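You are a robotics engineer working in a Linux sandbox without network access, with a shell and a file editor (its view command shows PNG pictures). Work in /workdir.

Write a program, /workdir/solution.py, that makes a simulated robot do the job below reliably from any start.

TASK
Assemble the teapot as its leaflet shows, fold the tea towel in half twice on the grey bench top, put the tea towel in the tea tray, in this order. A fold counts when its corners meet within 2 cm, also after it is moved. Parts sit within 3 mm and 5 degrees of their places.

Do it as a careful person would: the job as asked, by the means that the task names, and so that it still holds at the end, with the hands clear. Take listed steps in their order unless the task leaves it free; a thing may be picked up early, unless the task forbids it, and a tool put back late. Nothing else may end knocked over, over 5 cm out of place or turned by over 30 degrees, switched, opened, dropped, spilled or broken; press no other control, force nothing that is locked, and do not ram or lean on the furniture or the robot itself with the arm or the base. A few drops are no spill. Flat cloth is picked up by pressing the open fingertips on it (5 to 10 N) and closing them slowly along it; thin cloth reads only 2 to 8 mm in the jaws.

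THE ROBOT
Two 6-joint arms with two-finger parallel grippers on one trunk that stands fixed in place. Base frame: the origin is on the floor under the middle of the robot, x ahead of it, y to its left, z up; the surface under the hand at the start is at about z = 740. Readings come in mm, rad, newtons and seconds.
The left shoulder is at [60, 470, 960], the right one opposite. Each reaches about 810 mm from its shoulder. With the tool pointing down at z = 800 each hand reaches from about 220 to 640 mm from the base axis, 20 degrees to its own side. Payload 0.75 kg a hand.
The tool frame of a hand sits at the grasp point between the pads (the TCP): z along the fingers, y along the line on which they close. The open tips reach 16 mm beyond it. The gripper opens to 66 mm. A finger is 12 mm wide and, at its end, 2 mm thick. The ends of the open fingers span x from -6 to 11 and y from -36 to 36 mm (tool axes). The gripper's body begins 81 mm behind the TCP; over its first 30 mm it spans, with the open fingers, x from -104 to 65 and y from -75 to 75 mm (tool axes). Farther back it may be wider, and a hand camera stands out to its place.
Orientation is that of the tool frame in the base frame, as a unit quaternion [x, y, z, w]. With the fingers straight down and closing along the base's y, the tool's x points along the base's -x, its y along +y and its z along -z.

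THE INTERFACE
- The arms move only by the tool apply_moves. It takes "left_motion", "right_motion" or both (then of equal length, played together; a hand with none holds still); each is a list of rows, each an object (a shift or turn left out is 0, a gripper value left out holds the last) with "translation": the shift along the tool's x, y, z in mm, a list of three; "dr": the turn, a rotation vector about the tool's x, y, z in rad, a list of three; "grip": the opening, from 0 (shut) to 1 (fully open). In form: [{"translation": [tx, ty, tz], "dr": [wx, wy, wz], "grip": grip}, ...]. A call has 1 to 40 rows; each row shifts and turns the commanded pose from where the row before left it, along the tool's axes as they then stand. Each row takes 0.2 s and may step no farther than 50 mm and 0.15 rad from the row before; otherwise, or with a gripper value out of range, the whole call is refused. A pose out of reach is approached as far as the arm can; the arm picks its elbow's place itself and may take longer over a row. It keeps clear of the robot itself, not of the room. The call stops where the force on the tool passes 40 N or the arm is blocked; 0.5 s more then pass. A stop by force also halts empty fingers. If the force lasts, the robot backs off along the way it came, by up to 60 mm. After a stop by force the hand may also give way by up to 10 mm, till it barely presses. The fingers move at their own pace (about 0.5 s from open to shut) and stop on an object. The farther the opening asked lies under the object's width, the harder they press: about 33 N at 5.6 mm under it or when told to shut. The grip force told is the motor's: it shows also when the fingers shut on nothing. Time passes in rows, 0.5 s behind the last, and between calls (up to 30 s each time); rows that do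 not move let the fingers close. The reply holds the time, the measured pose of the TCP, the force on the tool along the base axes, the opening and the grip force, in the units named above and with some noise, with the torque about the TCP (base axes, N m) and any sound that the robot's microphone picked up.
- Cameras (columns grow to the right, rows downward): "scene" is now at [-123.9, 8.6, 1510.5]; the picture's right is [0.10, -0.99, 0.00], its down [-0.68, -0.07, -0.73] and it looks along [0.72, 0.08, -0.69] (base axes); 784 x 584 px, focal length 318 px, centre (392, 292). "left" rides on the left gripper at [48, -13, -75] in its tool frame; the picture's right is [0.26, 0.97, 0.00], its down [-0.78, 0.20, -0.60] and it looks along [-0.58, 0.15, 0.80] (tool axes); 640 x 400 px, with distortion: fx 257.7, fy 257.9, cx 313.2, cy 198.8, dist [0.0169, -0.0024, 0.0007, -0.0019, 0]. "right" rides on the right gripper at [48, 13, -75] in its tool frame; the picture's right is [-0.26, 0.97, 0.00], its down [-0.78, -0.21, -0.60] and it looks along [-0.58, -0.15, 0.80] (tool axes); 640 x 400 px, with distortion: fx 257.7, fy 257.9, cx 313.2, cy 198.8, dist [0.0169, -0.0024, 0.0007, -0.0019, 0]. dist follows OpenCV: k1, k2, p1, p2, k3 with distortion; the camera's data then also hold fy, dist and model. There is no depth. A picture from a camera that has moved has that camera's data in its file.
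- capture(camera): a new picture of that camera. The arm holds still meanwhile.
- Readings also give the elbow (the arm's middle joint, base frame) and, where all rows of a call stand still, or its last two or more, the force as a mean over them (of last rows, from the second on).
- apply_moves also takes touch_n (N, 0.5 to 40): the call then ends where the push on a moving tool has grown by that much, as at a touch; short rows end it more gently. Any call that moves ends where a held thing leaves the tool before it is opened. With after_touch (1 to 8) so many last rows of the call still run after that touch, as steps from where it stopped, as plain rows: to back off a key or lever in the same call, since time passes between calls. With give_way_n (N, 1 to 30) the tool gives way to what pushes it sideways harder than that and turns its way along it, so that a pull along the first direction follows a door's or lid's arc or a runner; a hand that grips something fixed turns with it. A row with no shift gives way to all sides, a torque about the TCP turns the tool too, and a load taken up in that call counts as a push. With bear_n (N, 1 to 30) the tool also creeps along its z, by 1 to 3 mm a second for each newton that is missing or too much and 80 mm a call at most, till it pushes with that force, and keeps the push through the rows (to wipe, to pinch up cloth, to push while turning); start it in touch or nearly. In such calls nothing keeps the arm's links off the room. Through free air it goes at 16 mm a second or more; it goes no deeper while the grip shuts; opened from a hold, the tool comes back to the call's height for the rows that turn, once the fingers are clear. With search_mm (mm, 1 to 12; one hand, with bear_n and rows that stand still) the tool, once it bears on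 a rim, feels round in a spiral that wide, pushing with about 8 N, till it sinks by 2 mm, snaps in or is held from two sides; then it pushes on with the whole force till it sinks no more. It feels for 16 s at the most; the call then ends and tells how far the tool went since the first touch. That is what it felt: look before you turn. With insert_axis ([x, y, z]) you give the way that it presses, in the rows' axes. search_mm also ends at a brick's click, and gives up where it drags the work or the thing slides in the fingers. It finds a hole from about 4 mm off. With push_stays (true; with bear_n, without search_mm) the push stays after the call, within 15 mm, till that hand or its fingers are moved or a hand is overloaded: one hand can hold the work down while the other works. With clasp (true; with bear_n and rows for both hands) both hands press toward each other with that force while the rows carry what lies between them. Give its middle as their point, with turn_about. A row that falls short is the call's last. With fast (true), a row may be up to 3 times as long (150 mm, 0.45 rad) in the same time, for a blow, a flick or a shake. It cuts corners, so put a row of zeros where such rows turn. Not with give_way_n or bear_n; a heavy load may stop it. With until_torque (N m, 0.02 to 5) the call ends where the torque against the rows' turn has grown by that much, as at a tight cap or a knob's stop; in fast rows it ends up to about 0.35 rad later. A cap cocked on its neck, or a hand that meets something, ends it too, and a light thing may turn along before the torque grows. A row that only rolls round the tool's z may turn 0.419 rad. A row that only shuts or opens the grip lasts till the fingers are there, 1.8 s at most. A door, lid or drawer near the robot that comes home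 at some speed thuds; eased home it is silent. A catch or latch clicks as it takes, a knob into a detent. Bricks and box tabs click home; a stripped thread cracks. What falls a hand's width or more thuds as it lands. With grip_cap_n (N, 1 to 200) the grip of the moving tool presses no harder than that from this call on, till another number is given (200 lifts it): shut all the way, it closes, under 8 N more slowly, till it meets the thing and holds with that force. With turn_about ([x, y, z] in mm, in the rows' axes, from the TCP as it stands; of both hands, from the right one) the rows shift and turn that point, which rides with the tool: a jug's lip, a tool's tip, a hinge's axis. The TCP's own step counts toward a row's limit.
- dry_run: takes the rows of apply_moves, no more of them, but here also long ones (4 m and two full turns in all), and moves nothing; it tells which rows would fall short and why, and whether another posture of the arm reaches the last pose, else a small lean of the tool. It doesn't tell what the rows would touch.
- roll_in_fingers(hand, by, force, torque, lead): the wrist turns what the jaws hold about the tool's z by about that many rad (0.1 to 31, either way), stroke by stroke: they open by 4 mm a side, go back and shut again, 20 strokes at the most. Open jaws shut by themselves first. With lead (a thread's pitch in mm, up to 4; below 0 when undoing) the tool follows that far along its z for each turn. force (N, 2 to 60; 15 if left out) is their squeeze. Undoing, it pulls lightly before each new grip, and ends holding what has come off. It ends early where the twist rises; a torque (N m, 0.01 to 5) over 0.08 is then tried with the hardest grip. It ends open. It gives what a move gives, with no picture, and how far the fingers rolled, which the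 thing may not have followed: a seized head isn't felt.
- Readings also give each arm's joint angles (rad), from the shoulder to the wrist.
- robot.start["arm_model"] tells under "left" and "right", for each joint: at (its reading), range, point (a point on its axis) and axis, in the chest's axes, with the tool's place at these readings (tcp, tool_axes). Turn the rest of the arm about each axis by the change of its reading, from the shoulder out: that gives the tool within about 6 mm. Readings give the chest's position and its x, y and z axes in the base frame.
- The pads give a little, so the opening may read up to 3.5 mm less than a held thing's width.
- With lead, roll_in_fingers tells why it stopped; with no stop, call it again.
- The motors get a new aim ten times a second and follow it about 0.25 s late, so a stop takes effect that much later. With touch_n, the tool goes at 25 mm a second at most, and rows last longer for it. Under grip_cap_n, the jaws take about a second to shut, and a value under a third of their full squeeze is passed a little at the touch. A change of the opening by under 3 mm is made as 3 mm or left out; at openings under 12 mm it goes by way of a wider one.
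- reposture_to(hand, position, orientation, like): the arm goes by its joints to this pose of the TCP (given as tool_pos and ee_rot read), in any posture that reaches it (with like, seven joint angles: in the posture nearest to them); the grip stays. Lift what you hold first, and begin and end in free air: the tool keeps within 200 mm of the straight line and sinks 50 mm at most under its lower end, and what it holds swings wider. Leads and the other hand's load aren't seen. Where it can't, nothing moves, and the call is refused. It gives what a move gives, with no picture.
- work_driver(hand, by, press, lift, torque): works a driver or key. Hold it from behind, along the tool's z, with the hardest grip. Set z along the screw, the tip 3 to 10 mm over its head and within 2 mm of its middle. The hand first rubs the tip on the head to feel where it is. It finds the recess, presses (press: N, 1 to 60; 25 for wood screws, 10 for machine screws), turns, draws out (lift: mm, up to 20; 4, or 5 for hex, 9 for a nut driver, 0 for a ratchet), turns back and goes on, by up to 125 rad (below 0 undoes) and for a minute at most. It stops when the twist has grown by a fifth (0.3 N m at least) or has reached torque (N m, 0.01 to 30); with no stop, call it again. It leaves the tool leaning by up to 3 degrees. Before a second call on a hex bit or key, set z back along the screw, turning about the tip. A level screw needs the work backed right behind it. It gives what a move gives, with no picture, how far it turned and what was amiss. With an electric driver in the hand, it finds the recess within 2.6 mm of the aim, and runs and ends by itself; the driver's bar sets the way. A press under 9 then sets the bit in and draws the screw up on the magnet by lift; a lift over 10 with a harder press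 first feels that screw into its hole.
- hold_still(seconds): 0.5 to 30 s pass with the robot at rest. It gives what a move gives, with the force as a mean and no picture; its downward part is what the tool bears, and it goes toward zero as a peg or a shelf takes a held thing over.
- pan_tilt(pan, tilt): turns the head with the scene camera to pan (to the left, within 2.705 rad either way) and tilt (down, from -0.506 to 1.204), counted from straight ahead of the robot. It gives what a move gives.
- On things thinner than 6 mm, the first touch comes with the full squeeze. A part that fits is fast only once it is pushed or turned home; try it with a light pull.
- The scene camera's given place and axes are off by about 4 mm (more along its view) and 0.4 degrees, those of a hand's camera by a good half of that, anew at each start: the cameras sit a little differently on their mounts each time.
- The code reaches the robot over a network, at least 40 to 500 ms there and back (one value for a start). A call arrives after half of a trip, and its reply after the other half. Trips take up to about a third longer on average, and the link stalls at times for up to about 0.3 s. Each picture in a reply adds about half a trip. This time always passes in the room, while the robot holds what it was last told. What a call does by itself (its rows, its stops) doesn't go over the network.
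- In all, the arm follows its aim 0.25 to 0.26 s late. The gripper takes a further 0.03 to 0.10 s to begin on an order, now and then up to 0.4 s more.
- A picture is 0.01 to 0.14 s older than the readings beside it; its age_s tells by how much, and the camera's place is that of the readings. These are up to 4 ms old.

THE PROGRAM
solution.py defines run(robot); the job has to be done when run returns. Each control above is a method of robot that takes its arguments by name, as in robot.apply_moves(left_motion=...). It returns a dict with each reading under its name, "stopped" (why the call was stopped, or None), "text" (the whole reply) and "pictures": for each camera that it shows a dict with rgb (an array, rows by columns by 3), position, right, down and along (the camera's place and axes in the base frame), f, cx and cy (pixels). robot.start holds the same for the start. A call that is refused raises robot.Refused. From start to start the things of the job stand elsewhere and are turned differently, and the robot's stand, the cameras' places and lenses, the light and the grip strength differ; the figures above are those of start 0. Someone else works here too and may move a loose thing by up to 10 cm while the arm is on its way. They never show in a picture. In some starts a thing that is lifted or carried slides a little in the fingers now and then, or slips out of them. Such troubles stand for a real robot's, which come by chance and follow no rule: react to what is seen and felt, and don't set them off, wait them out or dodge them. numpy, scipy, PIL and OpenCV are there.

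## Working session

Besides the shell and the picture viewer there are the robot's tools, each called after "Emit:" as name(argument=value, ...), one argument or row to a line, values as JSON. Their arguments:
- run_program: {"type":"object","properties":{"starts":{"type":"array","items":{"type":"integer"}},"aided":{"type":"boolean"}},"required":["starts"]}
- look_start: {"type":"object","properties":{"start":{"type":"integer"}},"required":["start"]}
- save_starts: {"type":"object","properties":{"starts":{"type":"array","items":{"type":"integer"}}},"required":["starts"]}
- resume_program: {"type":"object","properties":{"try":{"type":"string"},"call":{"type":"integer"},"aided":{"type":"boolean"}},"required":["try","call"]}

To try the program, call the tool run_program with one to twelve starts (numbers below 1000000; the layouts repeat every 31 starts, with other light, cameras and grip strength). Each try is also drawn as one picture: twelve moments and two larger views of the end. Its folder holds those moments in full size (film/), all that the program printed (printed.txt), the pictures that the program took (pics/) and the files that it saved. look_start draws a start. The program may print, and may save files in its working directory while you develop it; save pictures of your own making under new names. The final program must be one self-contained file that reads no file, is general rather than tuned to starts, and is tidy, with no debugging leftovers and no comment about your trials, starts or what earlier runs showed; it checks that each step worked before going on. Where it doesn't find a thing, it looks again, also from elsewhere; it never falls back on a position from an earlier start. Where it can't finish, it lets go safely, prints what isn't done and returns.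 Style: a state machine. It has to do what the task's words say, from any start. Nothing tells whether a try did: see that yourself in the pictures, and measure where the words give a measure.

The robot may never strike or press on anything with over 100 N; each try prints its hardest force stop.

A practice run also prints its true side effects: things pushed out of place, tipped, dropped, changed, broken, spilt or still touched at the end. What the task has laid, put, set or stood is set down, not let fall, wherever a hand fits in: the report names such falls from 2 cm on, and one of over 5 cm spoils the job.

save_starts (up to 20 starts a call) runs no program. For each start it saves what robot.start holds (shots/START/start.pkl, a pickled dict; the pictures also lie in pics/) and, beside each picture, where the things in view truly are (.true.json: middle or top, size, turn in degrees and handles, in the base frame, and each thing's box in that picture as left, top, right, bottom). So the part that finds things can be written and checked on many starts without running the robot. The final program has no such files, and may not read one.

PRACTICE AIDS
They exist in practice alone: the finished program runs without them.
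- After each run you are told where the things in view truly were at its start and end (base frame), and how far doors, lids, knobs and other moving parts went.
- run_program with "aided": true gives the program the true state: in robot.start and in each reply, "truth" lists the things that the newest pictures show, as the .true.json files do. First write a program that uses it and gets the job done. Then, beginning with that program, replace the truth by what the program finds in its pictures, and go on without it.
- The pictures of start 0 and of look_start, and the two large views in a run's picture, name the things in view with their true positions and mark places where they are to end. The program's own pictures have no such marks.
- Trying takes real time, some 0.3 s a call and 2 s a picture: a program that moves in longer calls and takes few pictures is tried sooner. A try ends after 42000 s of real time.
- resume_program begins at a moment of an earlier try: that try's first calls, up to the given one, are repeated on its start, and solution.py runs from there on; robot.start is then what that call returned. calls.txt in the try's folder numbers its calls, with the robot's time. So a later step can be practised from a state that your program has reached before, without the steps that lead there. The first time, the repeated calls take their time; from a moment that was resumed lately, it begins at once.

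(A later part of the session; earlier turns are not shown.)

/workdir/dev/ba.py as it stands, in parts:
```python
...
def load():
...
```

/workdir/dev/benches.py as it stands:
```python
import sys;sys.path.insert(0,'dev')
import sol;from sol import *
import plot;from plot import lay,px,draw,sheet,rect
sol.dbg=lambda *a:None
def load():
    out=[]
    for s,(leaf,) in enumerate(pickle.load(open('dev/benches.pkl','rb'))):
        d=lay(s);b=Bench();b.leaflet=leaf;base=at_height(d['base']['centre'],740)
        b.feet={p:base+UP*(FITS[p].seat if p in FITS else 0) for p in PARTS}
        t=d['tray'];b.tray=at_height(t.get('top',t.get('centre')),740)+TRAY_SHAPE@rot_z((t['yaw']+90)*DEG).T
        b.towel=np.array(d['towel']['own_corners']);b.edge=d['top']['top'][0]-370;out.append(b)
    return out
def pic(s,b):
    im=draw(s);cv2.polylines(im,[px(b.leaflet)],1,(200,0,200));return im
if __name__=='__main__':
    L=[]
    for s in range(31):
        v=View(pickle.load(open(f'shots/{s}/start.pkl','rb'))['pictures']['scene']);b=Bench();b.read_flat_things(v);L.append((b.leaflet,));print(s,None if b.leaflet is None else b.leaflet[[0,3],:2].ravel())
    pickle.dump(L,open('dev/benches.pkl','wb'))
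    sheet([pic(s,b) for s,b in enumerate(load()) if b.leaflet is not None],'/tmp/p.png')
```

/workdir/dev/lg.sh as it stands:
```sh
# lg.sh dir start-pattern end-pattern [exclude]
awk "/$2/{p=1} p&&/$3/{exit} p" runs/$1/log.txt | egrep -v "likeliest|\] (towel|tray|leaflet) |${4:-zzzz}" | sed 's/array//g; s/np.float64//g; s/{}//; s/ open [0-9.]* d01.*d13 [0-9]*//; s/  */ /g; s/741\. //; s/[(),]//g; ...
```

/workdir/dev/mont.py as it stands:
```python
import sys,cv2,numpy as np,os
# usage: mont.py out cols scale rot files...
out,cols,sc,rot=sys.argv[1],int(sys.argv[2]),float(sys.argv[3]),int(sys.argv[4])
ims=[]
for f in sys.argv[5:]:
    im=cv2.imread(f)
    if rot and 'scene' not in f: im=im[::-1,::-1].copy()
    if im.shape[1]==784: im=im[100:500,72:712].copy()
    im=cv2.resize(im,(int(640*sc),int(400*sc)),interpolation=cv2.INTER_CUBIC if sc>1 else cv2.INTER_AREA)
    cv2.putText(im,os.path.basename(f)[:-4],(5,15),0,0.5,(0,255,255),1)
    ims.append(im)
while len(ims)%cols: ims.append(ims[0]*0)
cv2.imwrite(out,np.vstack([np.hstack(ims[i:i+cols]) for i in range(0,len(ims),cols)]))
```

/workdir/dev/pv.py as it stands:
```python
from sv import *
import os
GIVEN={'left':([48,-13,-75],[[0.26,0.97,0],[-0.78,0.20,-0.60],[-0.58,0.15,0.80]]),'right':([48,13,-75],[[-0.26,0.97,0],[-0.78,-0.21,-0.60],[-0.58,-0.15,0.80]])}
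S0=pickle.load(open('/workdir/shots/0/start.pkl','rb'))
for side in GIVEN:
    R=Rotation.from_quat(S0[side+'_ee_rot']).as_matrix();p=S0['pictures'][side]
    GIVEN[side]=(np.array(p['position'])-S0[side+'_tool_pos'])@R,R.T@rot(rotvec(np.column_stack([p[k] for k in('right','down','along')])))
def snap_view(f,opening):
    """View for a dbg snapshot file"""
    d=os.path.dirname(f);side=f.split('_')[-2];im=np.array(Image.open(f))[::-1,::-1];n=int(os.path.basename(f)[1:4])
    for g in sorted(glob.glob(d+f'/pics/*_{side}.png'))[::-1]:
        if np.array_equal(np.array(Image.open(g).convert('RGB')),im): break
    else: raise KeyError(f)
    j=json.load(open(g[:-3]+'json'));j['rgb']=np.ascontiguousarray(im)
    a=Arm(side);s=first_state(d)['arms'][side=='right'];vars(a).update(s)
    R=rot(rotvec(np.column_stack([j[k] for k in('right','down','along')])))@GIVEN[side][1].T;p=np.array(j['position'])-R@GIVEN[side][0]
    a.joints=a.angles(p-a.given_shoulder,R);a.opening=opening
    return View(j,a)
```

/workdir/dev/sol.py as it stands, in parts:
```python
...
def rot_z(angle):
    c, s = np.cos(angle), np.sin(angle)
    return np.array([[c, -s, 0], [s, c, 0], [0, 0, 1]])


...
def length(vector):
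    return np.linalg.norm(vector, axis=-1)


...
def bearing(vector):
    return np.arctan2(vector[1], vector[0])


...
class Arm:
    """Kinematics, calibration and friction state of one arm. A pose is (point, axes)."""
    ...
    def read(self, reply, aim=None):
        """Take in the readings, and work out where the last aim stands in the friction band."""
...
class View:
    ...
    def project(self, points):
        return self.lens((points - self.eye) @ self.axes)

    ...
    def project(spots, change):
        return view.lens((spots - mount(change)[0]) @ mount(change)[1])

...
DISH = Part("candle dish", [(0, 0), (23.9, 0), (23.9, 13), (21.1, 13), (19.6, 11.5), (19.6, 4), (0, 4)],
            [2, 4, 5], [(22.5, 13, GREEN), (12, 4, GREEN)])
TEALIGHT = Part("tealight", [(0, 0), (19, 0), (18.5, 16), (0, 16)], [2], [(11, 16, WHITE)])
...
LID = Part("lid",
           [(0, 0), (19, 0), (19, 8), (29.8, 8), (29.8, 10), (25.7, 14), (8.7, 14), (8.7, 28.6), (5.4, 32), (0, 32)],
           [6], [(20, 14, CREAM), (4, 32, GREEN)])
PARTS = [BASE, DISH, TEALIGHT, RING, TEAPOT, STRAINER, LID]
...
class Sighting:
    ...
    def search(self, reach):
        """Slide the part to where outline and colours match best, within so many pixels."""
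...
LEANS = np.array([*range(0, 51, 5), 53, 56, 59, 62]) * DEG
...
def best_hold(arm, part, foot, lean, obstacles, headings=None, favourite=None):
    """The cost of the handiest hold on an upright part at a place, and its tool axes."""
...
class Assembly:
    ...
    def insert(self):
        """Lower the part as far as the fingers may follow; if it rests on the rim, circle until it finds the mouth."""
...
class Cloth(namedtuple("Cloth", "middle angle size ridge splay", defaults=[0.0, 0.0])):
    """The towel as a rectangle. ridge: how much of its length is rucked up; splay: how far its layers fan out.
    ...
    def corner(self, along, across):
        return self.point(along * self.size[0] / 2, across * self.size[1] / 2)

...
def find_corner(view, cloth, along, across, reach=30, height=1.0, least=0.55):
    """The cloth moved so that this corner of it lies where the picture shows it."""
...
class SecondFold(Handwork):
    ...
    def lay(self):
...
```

```bash
cd /workdir && sh dev/lg.sh 065_start129 "STATE look_at_towel" "STATE put_in" "pressed|around|off|slid " | cut -c1-180 | head -90; python - <<'E'
import pickle,numpy as np
s=pickle.load(open('/workdir/shots/0/start.pkl','rb'));m=s['arm_model']['right']
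for j in m['joints'] if 'joints' in m else m: print(j if isinstance(j,str) else np.degrees(j['range']).round(1))
E
```

```text
354 STATE look_at_towel
358 see TRUE [[274 -213 753] [552 -206 741] [537 196 741] [256 179 744]] top 753 sides [402 281 392 278] []
358 SEE [406 -7.6] 92.25 [288 408] 0.93
358 STATE fold_once
362 corner -1 1 0.86 [538 197 ] moved [-1. -1.] 0.00 true-seen [[1.7 -1.9 0.0]]
362 corner -1 -1 0.85 [256 181 ] moved [-1.8 -6.1] 0.00 true-seen [[2.6 -0.3 3.0]]
365 corner 1 1 0.91 [ 554 -204 ] moved [-0.9 -2. ] 0.00 true-seen [[1.0 -2.7 0.0]]
365 corner 1 -1 0.88 [ 270 -216 ] moved [-2.9 -2.1] 0.00 true-seen [[-2.9 3.2 12.0]]
365 strip place 13.16 [330 -0.4 ] -90.00 13.06
373 TEXT ['stopped in row 8 left hand: the held thing left the tool; the commanded pose is now the measured one']
374 shut [0.6 2.8] TRUE [[298 -214 752] [532 -211 741] [547 191 741] [285 184 743]] top 758 sides [402 262 398 234] 
374 FAILED the tea towel is not in the fingers 
374 STATE let_go_of_towel
377 STATE look_at_towel
381 see TRUE [[275 -213 742] [553 -205 741] [539 197 741] [264 182 743]] top 746 sides [402 275 395 278] []
381 SEE [411 -6.4] 91.26 [286 405] 0.93
381 STATE fold_once
385 corner -1 1 0.88 [542 198 ] moved [-5. 0.9] 0.00 true-seen [[1.4 -3.6 0.0]]
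385 corner -1 -1 0.87 [263 184 ] moved [-1.8 -7. ] 0.00 true-seen [[2.4 0.1 2.0]]
389 corner 1 1 0.91 [ 556 -205 ] moved [ 0. -1.] 0.00 true-seen [[-0.4 -3.5 0.0]]
389 corner 1 -1 0.87 [ 276 -212 ] moved [ 2. -2.] 0.00 true-seen [[0.5 -1.6 1.0]]
389 strip place 14.36 [330 1.3 ] -90.00 14.73
397 shut [2.5 2.2] TRUE [[299 -214 748] [537 -204 741] [521 198 741] [311 185 744]] top 759 sides [402 210 399 238] 
399 pinched TRUE [[299 -214 748] [537 -204 741] [521 198 741] [311 185 744]] top 759 sides [402 210 399 238] [[403 175 742] 2.5 [ 417 -194 743] 2.2]
402 hanging TRUE [[411 -207 780] [419 -206 778] [404 196 782] [396 190 802]] top 921 sides [402 101 410 8] [[402 179 905 ] 2.5 [ 414 -194 904] 1.9]
406 laid TRUE [[263 -199 744] [267 -198 741] [268 205 741] [289 201 746]] top 767 sides [396 115 404 120] [[382 187 750] 2.5 [ 383 -185 752] 1.9]
408 STATE look_at_towel
412 see TRUE [[260 -192 743] [263 -191 741] [286 211 741] [304 206 746]] top 756 sides [138 403 137 393] []
412 SEE [336 6.4] 87.26 [403 152] 0.90
412 fold place 15.44 [ 553 -134 ] [390 -20. 741] -35.00 30.55 38.72
412 STATE slide_towel
412 slide ['left' 12 'right' 12] 12 [ 553 -134 ] -35.00 21.09
423 STATE look_at_towel
423 close 99 obst 108 ['right' 3 [ 19.8 61.1 26.  15.1 75.8 -44.1]]
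427 see TRUE [[666 -297 744] [667 -294 741] [351 -63 741] [363 -52 746]] top 756 sides [389 137 392 138] []
427 SEE [ 545 -125] 143 [148 399] 0.88
427 STATE take_end
431 corner -1 1 0.91 [427 53.3 ] moved [4.7 6.5] 0.00 true-seen []
440 shut [1.9] TRUE [[664 -295 743] [664 -292 741] [349 -45 741] [369 -23 746]] top 756 sides [388 124 402 138] 
446 tent TRUE [[663 -286 743] [664 -283 741] [336 -55 741] [354 -30 743]] top 815 sides [388 111 400 138] [[417 7.6 813] 1.9 [338 -64.9 800] 44.0]
448 corner -1 -1 0.83 [331 -56.9 ] moved [-17.6 -2. ] 0.00 true-seen [[21.0 6.6 0.0] [25.9 33.7 3.0]]
448 bite [41.9 43.3 17. ]
449 under TRUE [[663 -286 743] [664 -283 741] [352 -64 741] [372 -45 744]] top 816 sides [388 112 382 138] [[417 7.6 813] 1.9 [390 -46.7 758 ] 44.0]
452 shut [0.0] TRUE [[663 -286 743] [664 -283 741] [348 -61 741] [379 -39 754]] top 779 sides [383 120 387 138] 
454 scooped TRUE [[663 -286 743] [664 -283 741] [348 -61 741] [379 -39 754]] top 779 sides [383 120 387 138] [[432 30.9 776] 1.9 [383 -33.4 756] 0.0]
459 tent TRUE [[663 -285 743] [663 -282 741] [336 -51 741] [358 -27 747]] top 819 sides [390 114 402 137] [[416 10.5 816] 1.9 [339 -57.1 802] 44.6]
461 corner -1 -1 0.89 [331 -54.7 ] moved [-17.2 0.2] 0.00 true-seen [[22.8 5.2 0.0]]
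461 bite [44. 46.2 17.6]
462 under TRUE [[663 -285 743] [663 -282 741] [353 -64 741] [378 -40 752]] top 819 sides [391 116 380 137] [[416 10.5 816] 1.9 [394 -43.4 758] 44.6]
465 shut [0.0] TRUE [[663 -285 743] [663 -282 741] [344 -54 741] [383 -35 753]] top 780 sides [379 117 393 138] 
467 scooped TRUE [[663 -285 743] [663 -282 741] [344 -54 741] [383 -35 753]] top 780 sides [379 117 393 138] [[434 29.7 777] 1.9 [386 -29.2 756 ] 0.0]
472 tent TRUE [[663 -285 743] [663 -282 741] [336 -49 741] [364 -25 751]] top 821 sides [389 113 403 137] [[416 9.3 817] 1.9 [343 -51.6 803] 44.6]
474 corner -1 -1 0.90 [333 -52.3 ] moved [-15.4 2.6] 0.00 true-seen [[19.4 3.4 0.0]]
474 bite [42.8 48.2 17.1]
475 under TRUE [[663 -285 743] [663 -282 741] [351 -61 741] [380 -36 753]] top 821 sides [388 115 384 138] [[416 9.3 817] 1.9 [396 -38.6 758] 44.6]
478 shut [0.0] TRUE [[663 -285 743] [663 -282 741] [344 -52 741] [370 -30 751]] top 778 sides [382 117 395 138] 
480 scooped TRUE [[663 -285 743] [663 -282 741] [344 -52 741] [370 -30 751]] top 778 sides [382 117 395 138] [[433  32.4 775] 1.9 [388 -24.8 756] 0.0]
482 FAILED the right hand does not get both layers 
482 STATE let_go_of_towel
485 STATE look_at_towel
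485 close 21.33 obst 87.95 ['left' 2 [-40.2 59.5 26.4 -26.3 92.2 -5.7]]
489 see TRUE [[663 -285 743] [663 -282 741] [341 -52 741] [366 -28 750]] top 774 sides [378 131 397 138] []
489 SEE [ 537 -115] 144 [153 400] 0.86
489 STATE slide_towel
489 slide ['left' 2 'right' 2] 2 [ 553 -134 ] -35.00 30.45
502 STATE look_at_towel
502 close 99 obst 96.85 ['right' 2 [24.5 65.9 20.  -0.1 75.1 -0.2]]
506 see TRUE [[675 -305 743] [676 -302 741] [352 -68 741] [378 -45 752]] top 774 sides [382 131 400 138] []
506 SEE [ 550 -133] 143 [151 404 ] 0.88
506 STATE take_end
510 corner -1 1 0.82 [425 39.8 ] moved [-2.2 0.4] 0.00 true-seen []
519 shut [4.7] TRUE [[671 -305 743] [672 -302 741] [355 -54 741] [381 -37 753]] top 769 sides [389 112 403 138] 
525 tent TRUE [[658 -294 743] [659 -290 741] [340 -45 744] [366 -44 766]] top 831 sides [376 126 403 139] [[414 -5.8 813 ] 2.5 [336 -79.1 798] 43.7]
527 corner -1 -1 0.43 [336 -51.4 ] moved [-9.8 17.1] 0.00 true-seen [[7.9 -1.2 14.0] [24.2 20.6 30.0]]
527 bite 36 33
528 under TRUE [[658 -294 743] [659 -290 741] [342 -57 755] [368 -49 771]] top 831 sides [376 123 395 139] [[414 -5.8 813] 2.5 [388 -60.8 759 ] 43.7]
531 shut [1.9] TRUE [[656 -294 743] [657 -290 741] [356 -44 779] [393 -25 779]] top 796 sides [380 93 392 138] 
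533 scooped TRUE [[656 -294 743] [657 -290 741] [356 -44 779] [393 -25 779]] top 796 sides [380 93 392 138] [[430 17.5 775] 2.5 [381 -48.4 756] 1.9]
538 tent TRUE [[656 -293 743] [657 -290 741] [338 -46 748] [365 -41 771]] top 833 sides [376 127 402 138] [[414 -3.  814] 2.5 [338  -69.5 803] 44.0]
540 corner -1 -1 0.62 [339 -52.3 ] moved [-6.8 16.1] 0.00 true-seen [[0.7 -1.5 14.0] [18.1 22.3 33.0]]
540 bite [44.6 27.1 16.8]
541 under TRUE [[656 -293 743] [657 -290 741] [339 -54 755] [367 -45 774]] top 833 sides [376 126 397 138] [[414 -3.  814] 2.5 [391 -56.7 757] 44.0]
544 shut [1.9] TRUE [[656 -293 743] [656 -290 741] [352 -46 779] [389 -32 780]] top 799 sides [378 97 393 137] 
546 scooped TRUE [[656 -293 743] [656 -290 741] [352 -46 779] [389 -32 780]] top 799 sides [378 97 393 137] [[431  17.  778] 2.5 [382 -44.2 756 ] 1.9]
552 tent TRUE [[655 -292 743] [656 -289 741] [336 -46 754] [363 -41 777]] top 838 sides [375 127 402 138] [[414 -4.1 820 ] 2.5 [340 -64.5 804] 44.0]
554 corner -1 -1 0.66 [342 -53.3 ] moved [-3.8 15.2] 0.00 true-seen [[-5.7 -1.3 16.0] [17.0 20.2 34.0]]
554 bite [41.5 31.5 17.3]
555 under TRUE [[655 -292 743] [656 -289 741] [337 -51 757] [368 -47 775]] top 838 sides [375 127 399 138] [[414 -4.1 820 ] 2.5 [394 -52.3 758] 44.0]
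558 shut [1.9] TRUE [[654 -292 743] [655 -289 741] [351 -42 779] [392 -24 780]] top 796 sides [377 95 394 138] 
560 scooped TRUE [[654 -292 743] [655 -289 741] [351 -42 779] [392 -24 780]] top 796 sides [377 95 394 138] [[429 18.  775] 2.5 [386 -38.8 756] 1.9]
at
range
point
axis
slides
tcp
tool_axes
```

```bash
cd /workdir && P=runs/065_start129 && sh dev/lg.sh 065_start129 "^.365" "^.400" "around|see|corner" | cut -c1-220; ls $P/pics/*_left.png | tail -16 | head -8 | tr '\n' ' '; python dev/mont.py /tmp/m.png 3 0.8 0 $P/s358* $P/s381* $P/s*left_pinched.png $P/s*left_hanging.png $P/s*left_laid.png $P/s412*; python - <<'E'
import pickle,numpy as np
s=pickle.load(open('/workdir/shots/0/start.pkl','rb'));m=s['arm_model']['right'];print(np.degrees(m['range']).round(1).tolist())
E
```

```text
365 strip place 13.16 [330 -0.4 ] -90.00 13.06
372 pressed [[-0.1 -0.1 0.5] [-0.4 0.5 7.9] [0.7 0.2 0.3] [-3.9 -2.2 9.8]]
373 TEXT ['stopped in row 8 left hand: the held thing left the tool; the commanded pose is now the measured one']
374 shut [0.6 2.8] TRUE [[298 -214 752] [532 -211 741] [547 191 741] [285 184 743]] top 758 sides [402 262 398 234] 
374 FAILED the tea towel is not in the fingers 
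374 STATE let_go_of_towel
377 STATE look_at_towel
381 SEE [411 -6.4] 91.26 [286 405] 0.93
381 STATE fold_once
389 strip place 14.36 [330 1.3 ] -90.00 14.73
395 pressed [[-0.7 0.4 0.3] [-3. 2. 7.] [-0.6 -1.  0.3] [-4.7 -2.6 9.3]]
397 shut [2.5 2.2] TRUE [[299 -214 748] [537 -204 741] [521 198 741] [311 185 744]] top 759 sides [402 210 399 238] 
399 pinched TRUE [[299 -214 748] [537 -204 741] [521 198 741] [311 185 744]] top 759 sides [402 210 399 238] [[403 175 742] 2.5 [ 417 -194 743] 2.2]
runs/065_start129/pics/478_left.png runs/065_start129/pics/480_left.png runs/065_start129/pics/503_left.png runs/065_start129/pics/516_left.png runs/065_start129/pics/530_left.png runs/065_start129/pics/559_left.png runs/065_start129/pics/561_left.png runs/065_start129/pics/584_left.png [[-175.0, 175.0], [-104.0, 70.0], [0.0, 0.0], [2.0, 178.0], [-175.0, 175.0], [-105.0, 126.0], [-175.0, 175.0]]
```

View /tmp/m.png

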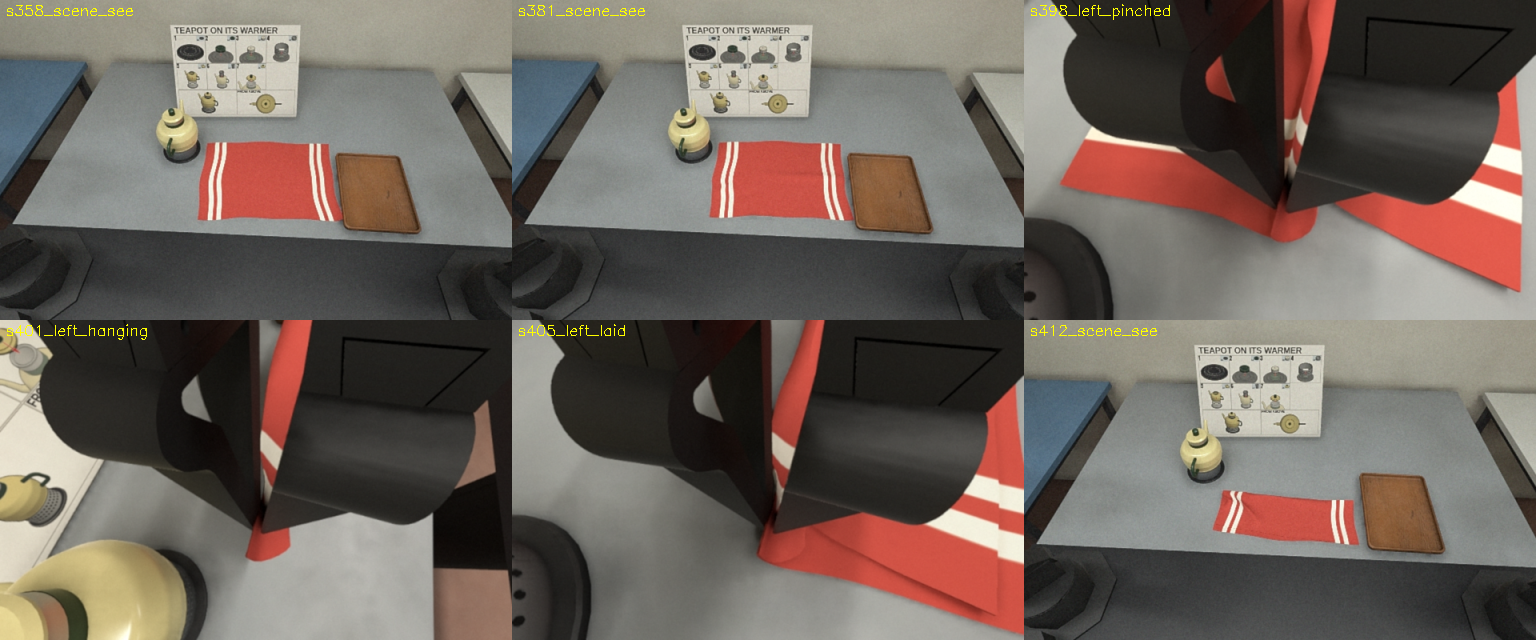

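```bash
cd /workdir && cat > dev/f1s.py <<'E'
import sys,re,glob,os,numpy as np
for d in sys.argv[1:]:
    if not os.path.exists(d+'/log.txt'): continue
    on=False;out=[]
    for l in open(d+'/log.txt'):
        if 'STATE' in l: on='fold_once' in l
        m=re.match(r'\[(\d+) (\d+)\] (see|shut|hanging) (.*?)TRUE (\[\[.*?\]\]) top (\S+)',l)
        if on and ' pressed ' in l: t0=int(l.split()[1][:-1]);F=[np.array(eval(x)) for x in re.findall(r'array\((\[.*?\])\)',l)]
        if m:
            c=np.array(eval(m[5]),float)
            if m[3]=='see': c0=c
            elif on and m[3]=='shut':
                u=(c0[1]-c0[0])/280;g=((c-c0)@u).round().astype(int);out.append(f'R{g[0]},{g[1]} L{g[3]},{g[2]} w{m[4]}F{F[1][2]:.0f},{F[3][2]:.0f} t{int(m[2])-t0}')
            elif on: out.append(f'dz {c[0,2]-c[1,2]:.0f},{c[3,2]-c[2,2]:.0f}')
    if out: print(d[5:].replace('start',''),*out)
E
python dev/f1s.py runs/05[3-9]_* runs/06*
```

```text
055_31 R25,-18 L23,-18 w[2.4, 2.4] F11,9 t7 dz 2,-4
055_32 R21,-21 L22,-19 w[2.4, 2.2] F8,8 t5 dz 3,-3
055_33 R22,-21 L24,-17 w[2.3, 1.8] F11,12 t6 dz 2,-3
055_34 R23,-20 L22,-20 w[2.3, 4.7] F9,11 t11 dz 2,-4
055_38 R26,-18 L23,-19 w[2.5, 2.5] F14,7 t6 dz 2,-4
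055_39 R23,-20 L24,-19 w[2.3, 2.3] F10,10 t7 dz 2,-5
055_40 R23,-20 L22,-19 w[2.4, 2.1] F8,9 t6 dz 2,-5
055_41 R23,-19 L26,-17 w[2.5, 2.0] F10,10 t7 dz 2,-3
055_45 R23,-21 L25,-20 w[3.9, 2.2] F11,9 t10 dz 2,-4
057_43 R24,-19 L24,-15 w[2.3, 2.0] F8,10 t5 dz 3,-2
057_46 R23,-19 L23,-19 w[3.2, 4.4] F9,10 t12 dz 3,-4
057_47 R22,-20 L21,-22 w[2.5, 2.2] F8,9 t8 dz 2,-4
057_48 R24,-19 L27,-19 w[4.7, 2.2] F7,8 t10 dz 2,-3
057_49 R22,-20 L23,-19 w[4.5, 4.2] F9,9 t10 dz 2,-3
057_51 R28,-17 L24,-20 w[2.4, 2.1] F8,13 t7 dz 3,-1
057_52 R22,-19 L24,-18 w[2.6, 2.0] F13,7 t10 dz 3,-2
057_53 R24,-17 L22,-21 w[2.5, 7.4] F8,13 t16 dz 1,-3
057_54 R23,-19 L24,-20 w[4.6, 2.2] F8,8 t10 dz 2,-2
057_59 R23,-19 L22,-20 w[2.3, 2.3] F9,10 t4 dz 2,-3
057_60 R21,-22 L23,-20 w[2.8, 2.2] F8,8 t10 dz 2,-3
058_62 R24,-17 L21,-18 w[2.5, 2.0] F11,8 t10 dz 2,-3
058_66 R27,-18 L23,-22 w[4.0, 2.2] F8,12 t10 dz 2,-4
058_67 R25,-19 L24,-21 w[4.4, 2.1] F8,10 t10 dz 2,-4
058_68 R25,-16 L26,-19 w[2.2, 2.1] F9,10 t5 dz 3,-4
058_69 R28,-17 L22,-22 w[2.4, 2.4] F7,7 t5 dz 1,-2
058_73 R23,-20 L22,-21 w[2.2, 2.2] F8,10 t7 dz 1,-3
058_74 R26,-18 L25,-19 w[2.2, 1.9] F8,9 t8 dz 2,-3
058_76 R22,-20 L25,-19 w[2.3, 2.3] F7,8 t5 dz 2,-2
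058_77 R23,-22 L27,-19 w[2.1, 2.4] F11,9 t12 dz 2,-3
058_78 R22,-20 L23,-19 w[2.2, 2.2] F10,8 t8 dz 2,-3
058_82 R26,-17 L17,-18 w[2.7, 2.1] F8,13 t12 dz 2,-2
058_90 R24,-19 L24,-18 w[2.1, 2.3] F10,8 t5 dz 2,-4
059_100 R22,-19 L23,-19 w[2.2, 2.5] F11,11 t5 dz 2,-4
059_101 R23,-19 L23,-16 w[2.3, 2.1] F9,7 t9 dz 3,-2
059_104 R25,-18 L24,-19 w[2.2, 2.2] F8,10 t8 dz 2,-2
059_93 R22,-19 L22,-21 w[3.8, 4.4] F9,9 t12 dz 2,-3
059_94 R23,-19 L27,-15 w[2.2, 2.1] F9,8 t14 dz 2,-3
059_95 R24,-19 L22,-22 w[2.4, 2.4] F8,8 t7 dz 2,-3
059_96 R26,-17 L21,-21 w[2.4, 2.2] F8,9 t6 dz 2,-3
059_97 R25,-20 L25,-15 w[2.5, 2.5] F9,11 t13 dz 2,-2
059_98 R27,-15 L20,-20 w[2.9, 2.5] F8,8 t10 dz 2,-3
061_106 R22,-21 L20,-22 w[2.6, 2.2] F8,8 t7 dz 2,-4
061_107 R24,-17 L23,-21 w[2.4, 2.1] F8,11 t5 dz 2,-3
061_112 R21,-22 L26,-15 w[2.2, 2.5] F8,8 t17 dz 2,-2
062_112 R26,-18 L22,-22 w[2.2, 1.9] F8,10 t6 dz 2,-3
062_117 R22,-22 L24,-17 w[2.4, 2.2] F9,10 t8 dz 2,-4
062_118 R24,-19 L22,-21 w[2.3, 2.1] F10,9 t7 dz 2,-2
062_119 R22,-20 L25,-19 w[2.4, 2.2] F9,10 t5 dz 3,-5
062_120 R23,-20 L22,-19 w[2.8, 2.4] F10,8 t10 dz 2,-3
062_121 R24,-19 L22,-16 w[2.4, 2.1] F11,7 t6 dz 2,-3
062_122 R23,-20 L25,-18 w[3.4, 2.2] F8,8 t11 dz 2,-2
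062_123 R24,-20 L22,-19 w[4.1, 2.0] F9,8 t10 dz 3,-4
062_124 R23,-17 L21,-19 w[2.4, 2.4] F7,10 t8 dz 2,-3
062_125 R21,-21 L20,-21 w[2.4, 3.2] F8,10 t12 dz 2,-3
062_126 R23,-18 L20,-22 w[2.2, 1.9] F9,7 t7 dz 3,-4
062_135 R24,-18 L22,-18 w[2.2, 2.2] F10,8 t7 dz 2,-3
064_190 R24,-20 L22,-18 w[2.4, 2.0] F8,9 t23 dz 2,-3
064_191 R24,-20 L21,-22 w[2.2, 3.9] F12,11 t11 dz 2,-3
064_197 R25,-17 L23,-20 w[2.2, 2.0] F9,10 t5 dz 2,-3
065_129 R24,-20 L29,10 w[0.6, 2.8] F8,10 t12 R24,-16 L47,-18 w[2.5, 2.2] F7,9 t7 dz 2,20
065_146 R22,-20 L23,-22 w[2.2, 2.2] F9,7 t6 dz 2,-3
```

```bash
cd /workdir && cat > /tmp/t.py <<'E'
import sys;sys.path.insert(0,'/workdir/dev')
from benches import *
a=Arm('left');far=np.array([[0,0,0.]]);R={}
for p in PARTS[1:]:
    R[p]=max(r for r in range(600,830,2) if any(best_hold(a,p,np.array([60+r,470,740.]),l,far,[0,.26,-.26])[1] is not None for l in LEANS));print(p.name,R[p],p.radius,p.height,p.section.tolist() if p in(DISH,TEALIGHT,LID) else '')
rng=np.random.default_rng(0);sh=np.array([[60,470],[60,-470]])
for p in PARTS[1:]:
    P=np.array([lay(s)[p.name.split()[-1]]['centre'][:2] for s in range(31)]);r=length(P[:,None]-sh).min(1)
    t=rng.uniform(0,6.283,4000);Q=P[:,None]+(rng.uniform(50,100,4000)*np.array([np.cos(t),np.sin(t)])).T;q=length(Q[:,:,None]-sh).min(2)
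    print(p.name,np.sort(r)[::-1][:10].round(),'P>grasp %.3f'%(q>R[p]).mean(),'P>750 %.3f'%(q>750).mean(),'P>drag %.3f'%(q>745+p.radius).mean(),'P>782 %.3f'%(q>782).mean())
E
python /tmp/t.py; grep -l "is not where it was" runs/0[4-6]*/printed.txt | wc -l; ls -d runs/0[4-6]*/ | wc -l; cat runs/0[4-6]*/printed.txt | grep -o "go_to_part: the .* is not where\|seat_part: the .* is not where" | sort | uniq -c
```

```text
candle dish 738 23.9 13.0 [[0.0, 0.0], [23.9, 0.0], [23.9, 13.0], [21.1, 13.0], [19.6, 11.5], [19.6, 4.0], [0.0, 4.0]]
tealight 740 19.0 16.0 [[0.0, 0.0], [19.0, 0.0], [18.5, 16.0], [0.0, 16.0]]
warmer ring 762 48.9 45.0 
teapot 768 61.4 92.0 
strainer 760 29.0 67.0 
lid 744 29.8 32.0 [[0.0, 0.0], [19.0, 0.0], [19.0, 8.0], [29.8, 8.0], [29.8, 10.0], [25.7, 14.0], [8.7, 14.0], [8.7, 28.6], [5.4, 32.0], [0.0, 32.0]]
candle dish [713. 707. 703. 700. 698. 692. 686. 683. 677. 677.] P>grasp 0.094 P>750 0.062 P>drag 0.022 P>782 0.008
tealight [708. 704. 699. 695. 678. 671. 663. 659. 658. 656.] P>grasp 0.060 P>750 0.042 P>drag 0.023 P>782 0.008
warmer ring [628. 610. 606. 605. 590. 582. 580. 578. 575. 562.] P>grasp 0.000 P>750 0.000 P>drag 0.000 P>782 0.000
teapot [346. 315. 309. 305. 305. 293. 292. 287. 281. 280.] P>grasp 0.000 P>750 0.000 P>drag 0.000 P>782 0.000
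strainer [655. 596. 590. 582. 566. 551. 518. 513. 512. 495.] P>grasp 0.000 P>750 0.000 P>drag 0.000 P>782 0.000
lid [720. 711. 706. 706. 704. 693. 689. 689. 685. 682.] P>grasp 0.101 P>750 0.084 P>drag 0.027 P>782 0.017
25
123
      1 go_to_part: the candle dish is not where
      2 go_to_part: the lid is not where
      3 go_to_part: the strainer is not where
      1 go_to_part: the tealight is not where
      1 go_to_part: the warmer ring is not where
      1 seat_part: the teapot is not where
```

```bash
cd /workdir && cat > dev/pinch_t.py <<'E'
from pv import *
ims=[]
for d in sys.argv[1:]:
    L=open(d+'/log.txt').read().split('\n');on=False;out=[]
    for l in L:
        if 'STATE' in l: on='fold_once' in l;C=[]
        m=re.search(r'corner \S+ \S+ (\S+) \[(.*?)\]',l)
        if m and on: C.append(np.array(m[2].split(),float))
        m=re.match(r'\[(\d+) \d+\] pinched .*?TRUE (\[\[.*?\]\]) top (\S+)',l)
        if m and on:
            cloth=Cloth(np.mean(C,0),bearing(C[2]+C[3]-C[0]-C[1]),(402.,240.))
            for side,k,e in(('left',-1,-1),('right',0,1)):
                v=snap_view(f'{d}/s{int(m[1])+k:03d}_{side}_pinched.png',2.5);im=v.rgb[...,::-1].copy()
                for s in(1,-1):
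                    got=[];sol.dbg_corner=lambda merit,*a:got.append(merit)
                    r=find_corner(v,cloth,e,s,30,1,0);out.append('%.2f%s'%(got[0],((r.middle-cloth.middle)@rot_z(cloth.angle))[:2].round().astype(int).tolist()))
                    cv2.polylines(im,[v.project(np.array([r.corner(e,s)+x for x in(-20*e*r.along,0,-45*s*r.across)])).astype(np.int32)],0,(255,255,0),2)
                ims.append(cv2.resize(im,(256,160),interpolation=cv2.INTER_AREA))
    print(d[5:],*out)
while len(ims)%6: ims.append(ims[0]*0)
cv2.imwrite('/tmp/m.png',np.vstack([np.hstack(ims[i:i+6]) for i in range(0,len(ims),6)]))
E
python dev/pinch_t.py runs/062_start1{12,21,24,35} runs/064* runs/065_start1{29,46}
```

```text
062_start112 0.95[-1, 1] 0.74[5, 14] 0.86[-3, 3] 0.57[-2, 21]
062_start121 0.96[-2, 8] 0.75[2, 19] 0.83[-4, 3] 0.58[-2, 20]
062_start124 0.96[-4, 3] 0.73[2, 16] 0.74[-5, 3] 0.56[-3, 21]
062_start135 0.95[-3, 5] 0.72[1, 24] 0.81[-5, 5] 0.61[-5, 21]
064_start190 0.95[1, 4] 0.67[4, 27] 0.87[0, 2] 0.60[0, 17]
064_start191 0.96[-2, 1] 0.75[4, 12] 0.88[-2, 2] 0.56[-2, 16]
064_start197 0.95[-3, 3] 0.71[1, 23] 0.83[-4, 4] 0.58[-2, 17]
065_start129 0.95[-2, 1] 0.72[8, 25] 0.91[-3, 4] 0.64[-2, 11]
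065_start146 0.95[-3, 1] 0.74[3, 17] 0.87[-3, 0] 0.59[-1, 15]
```

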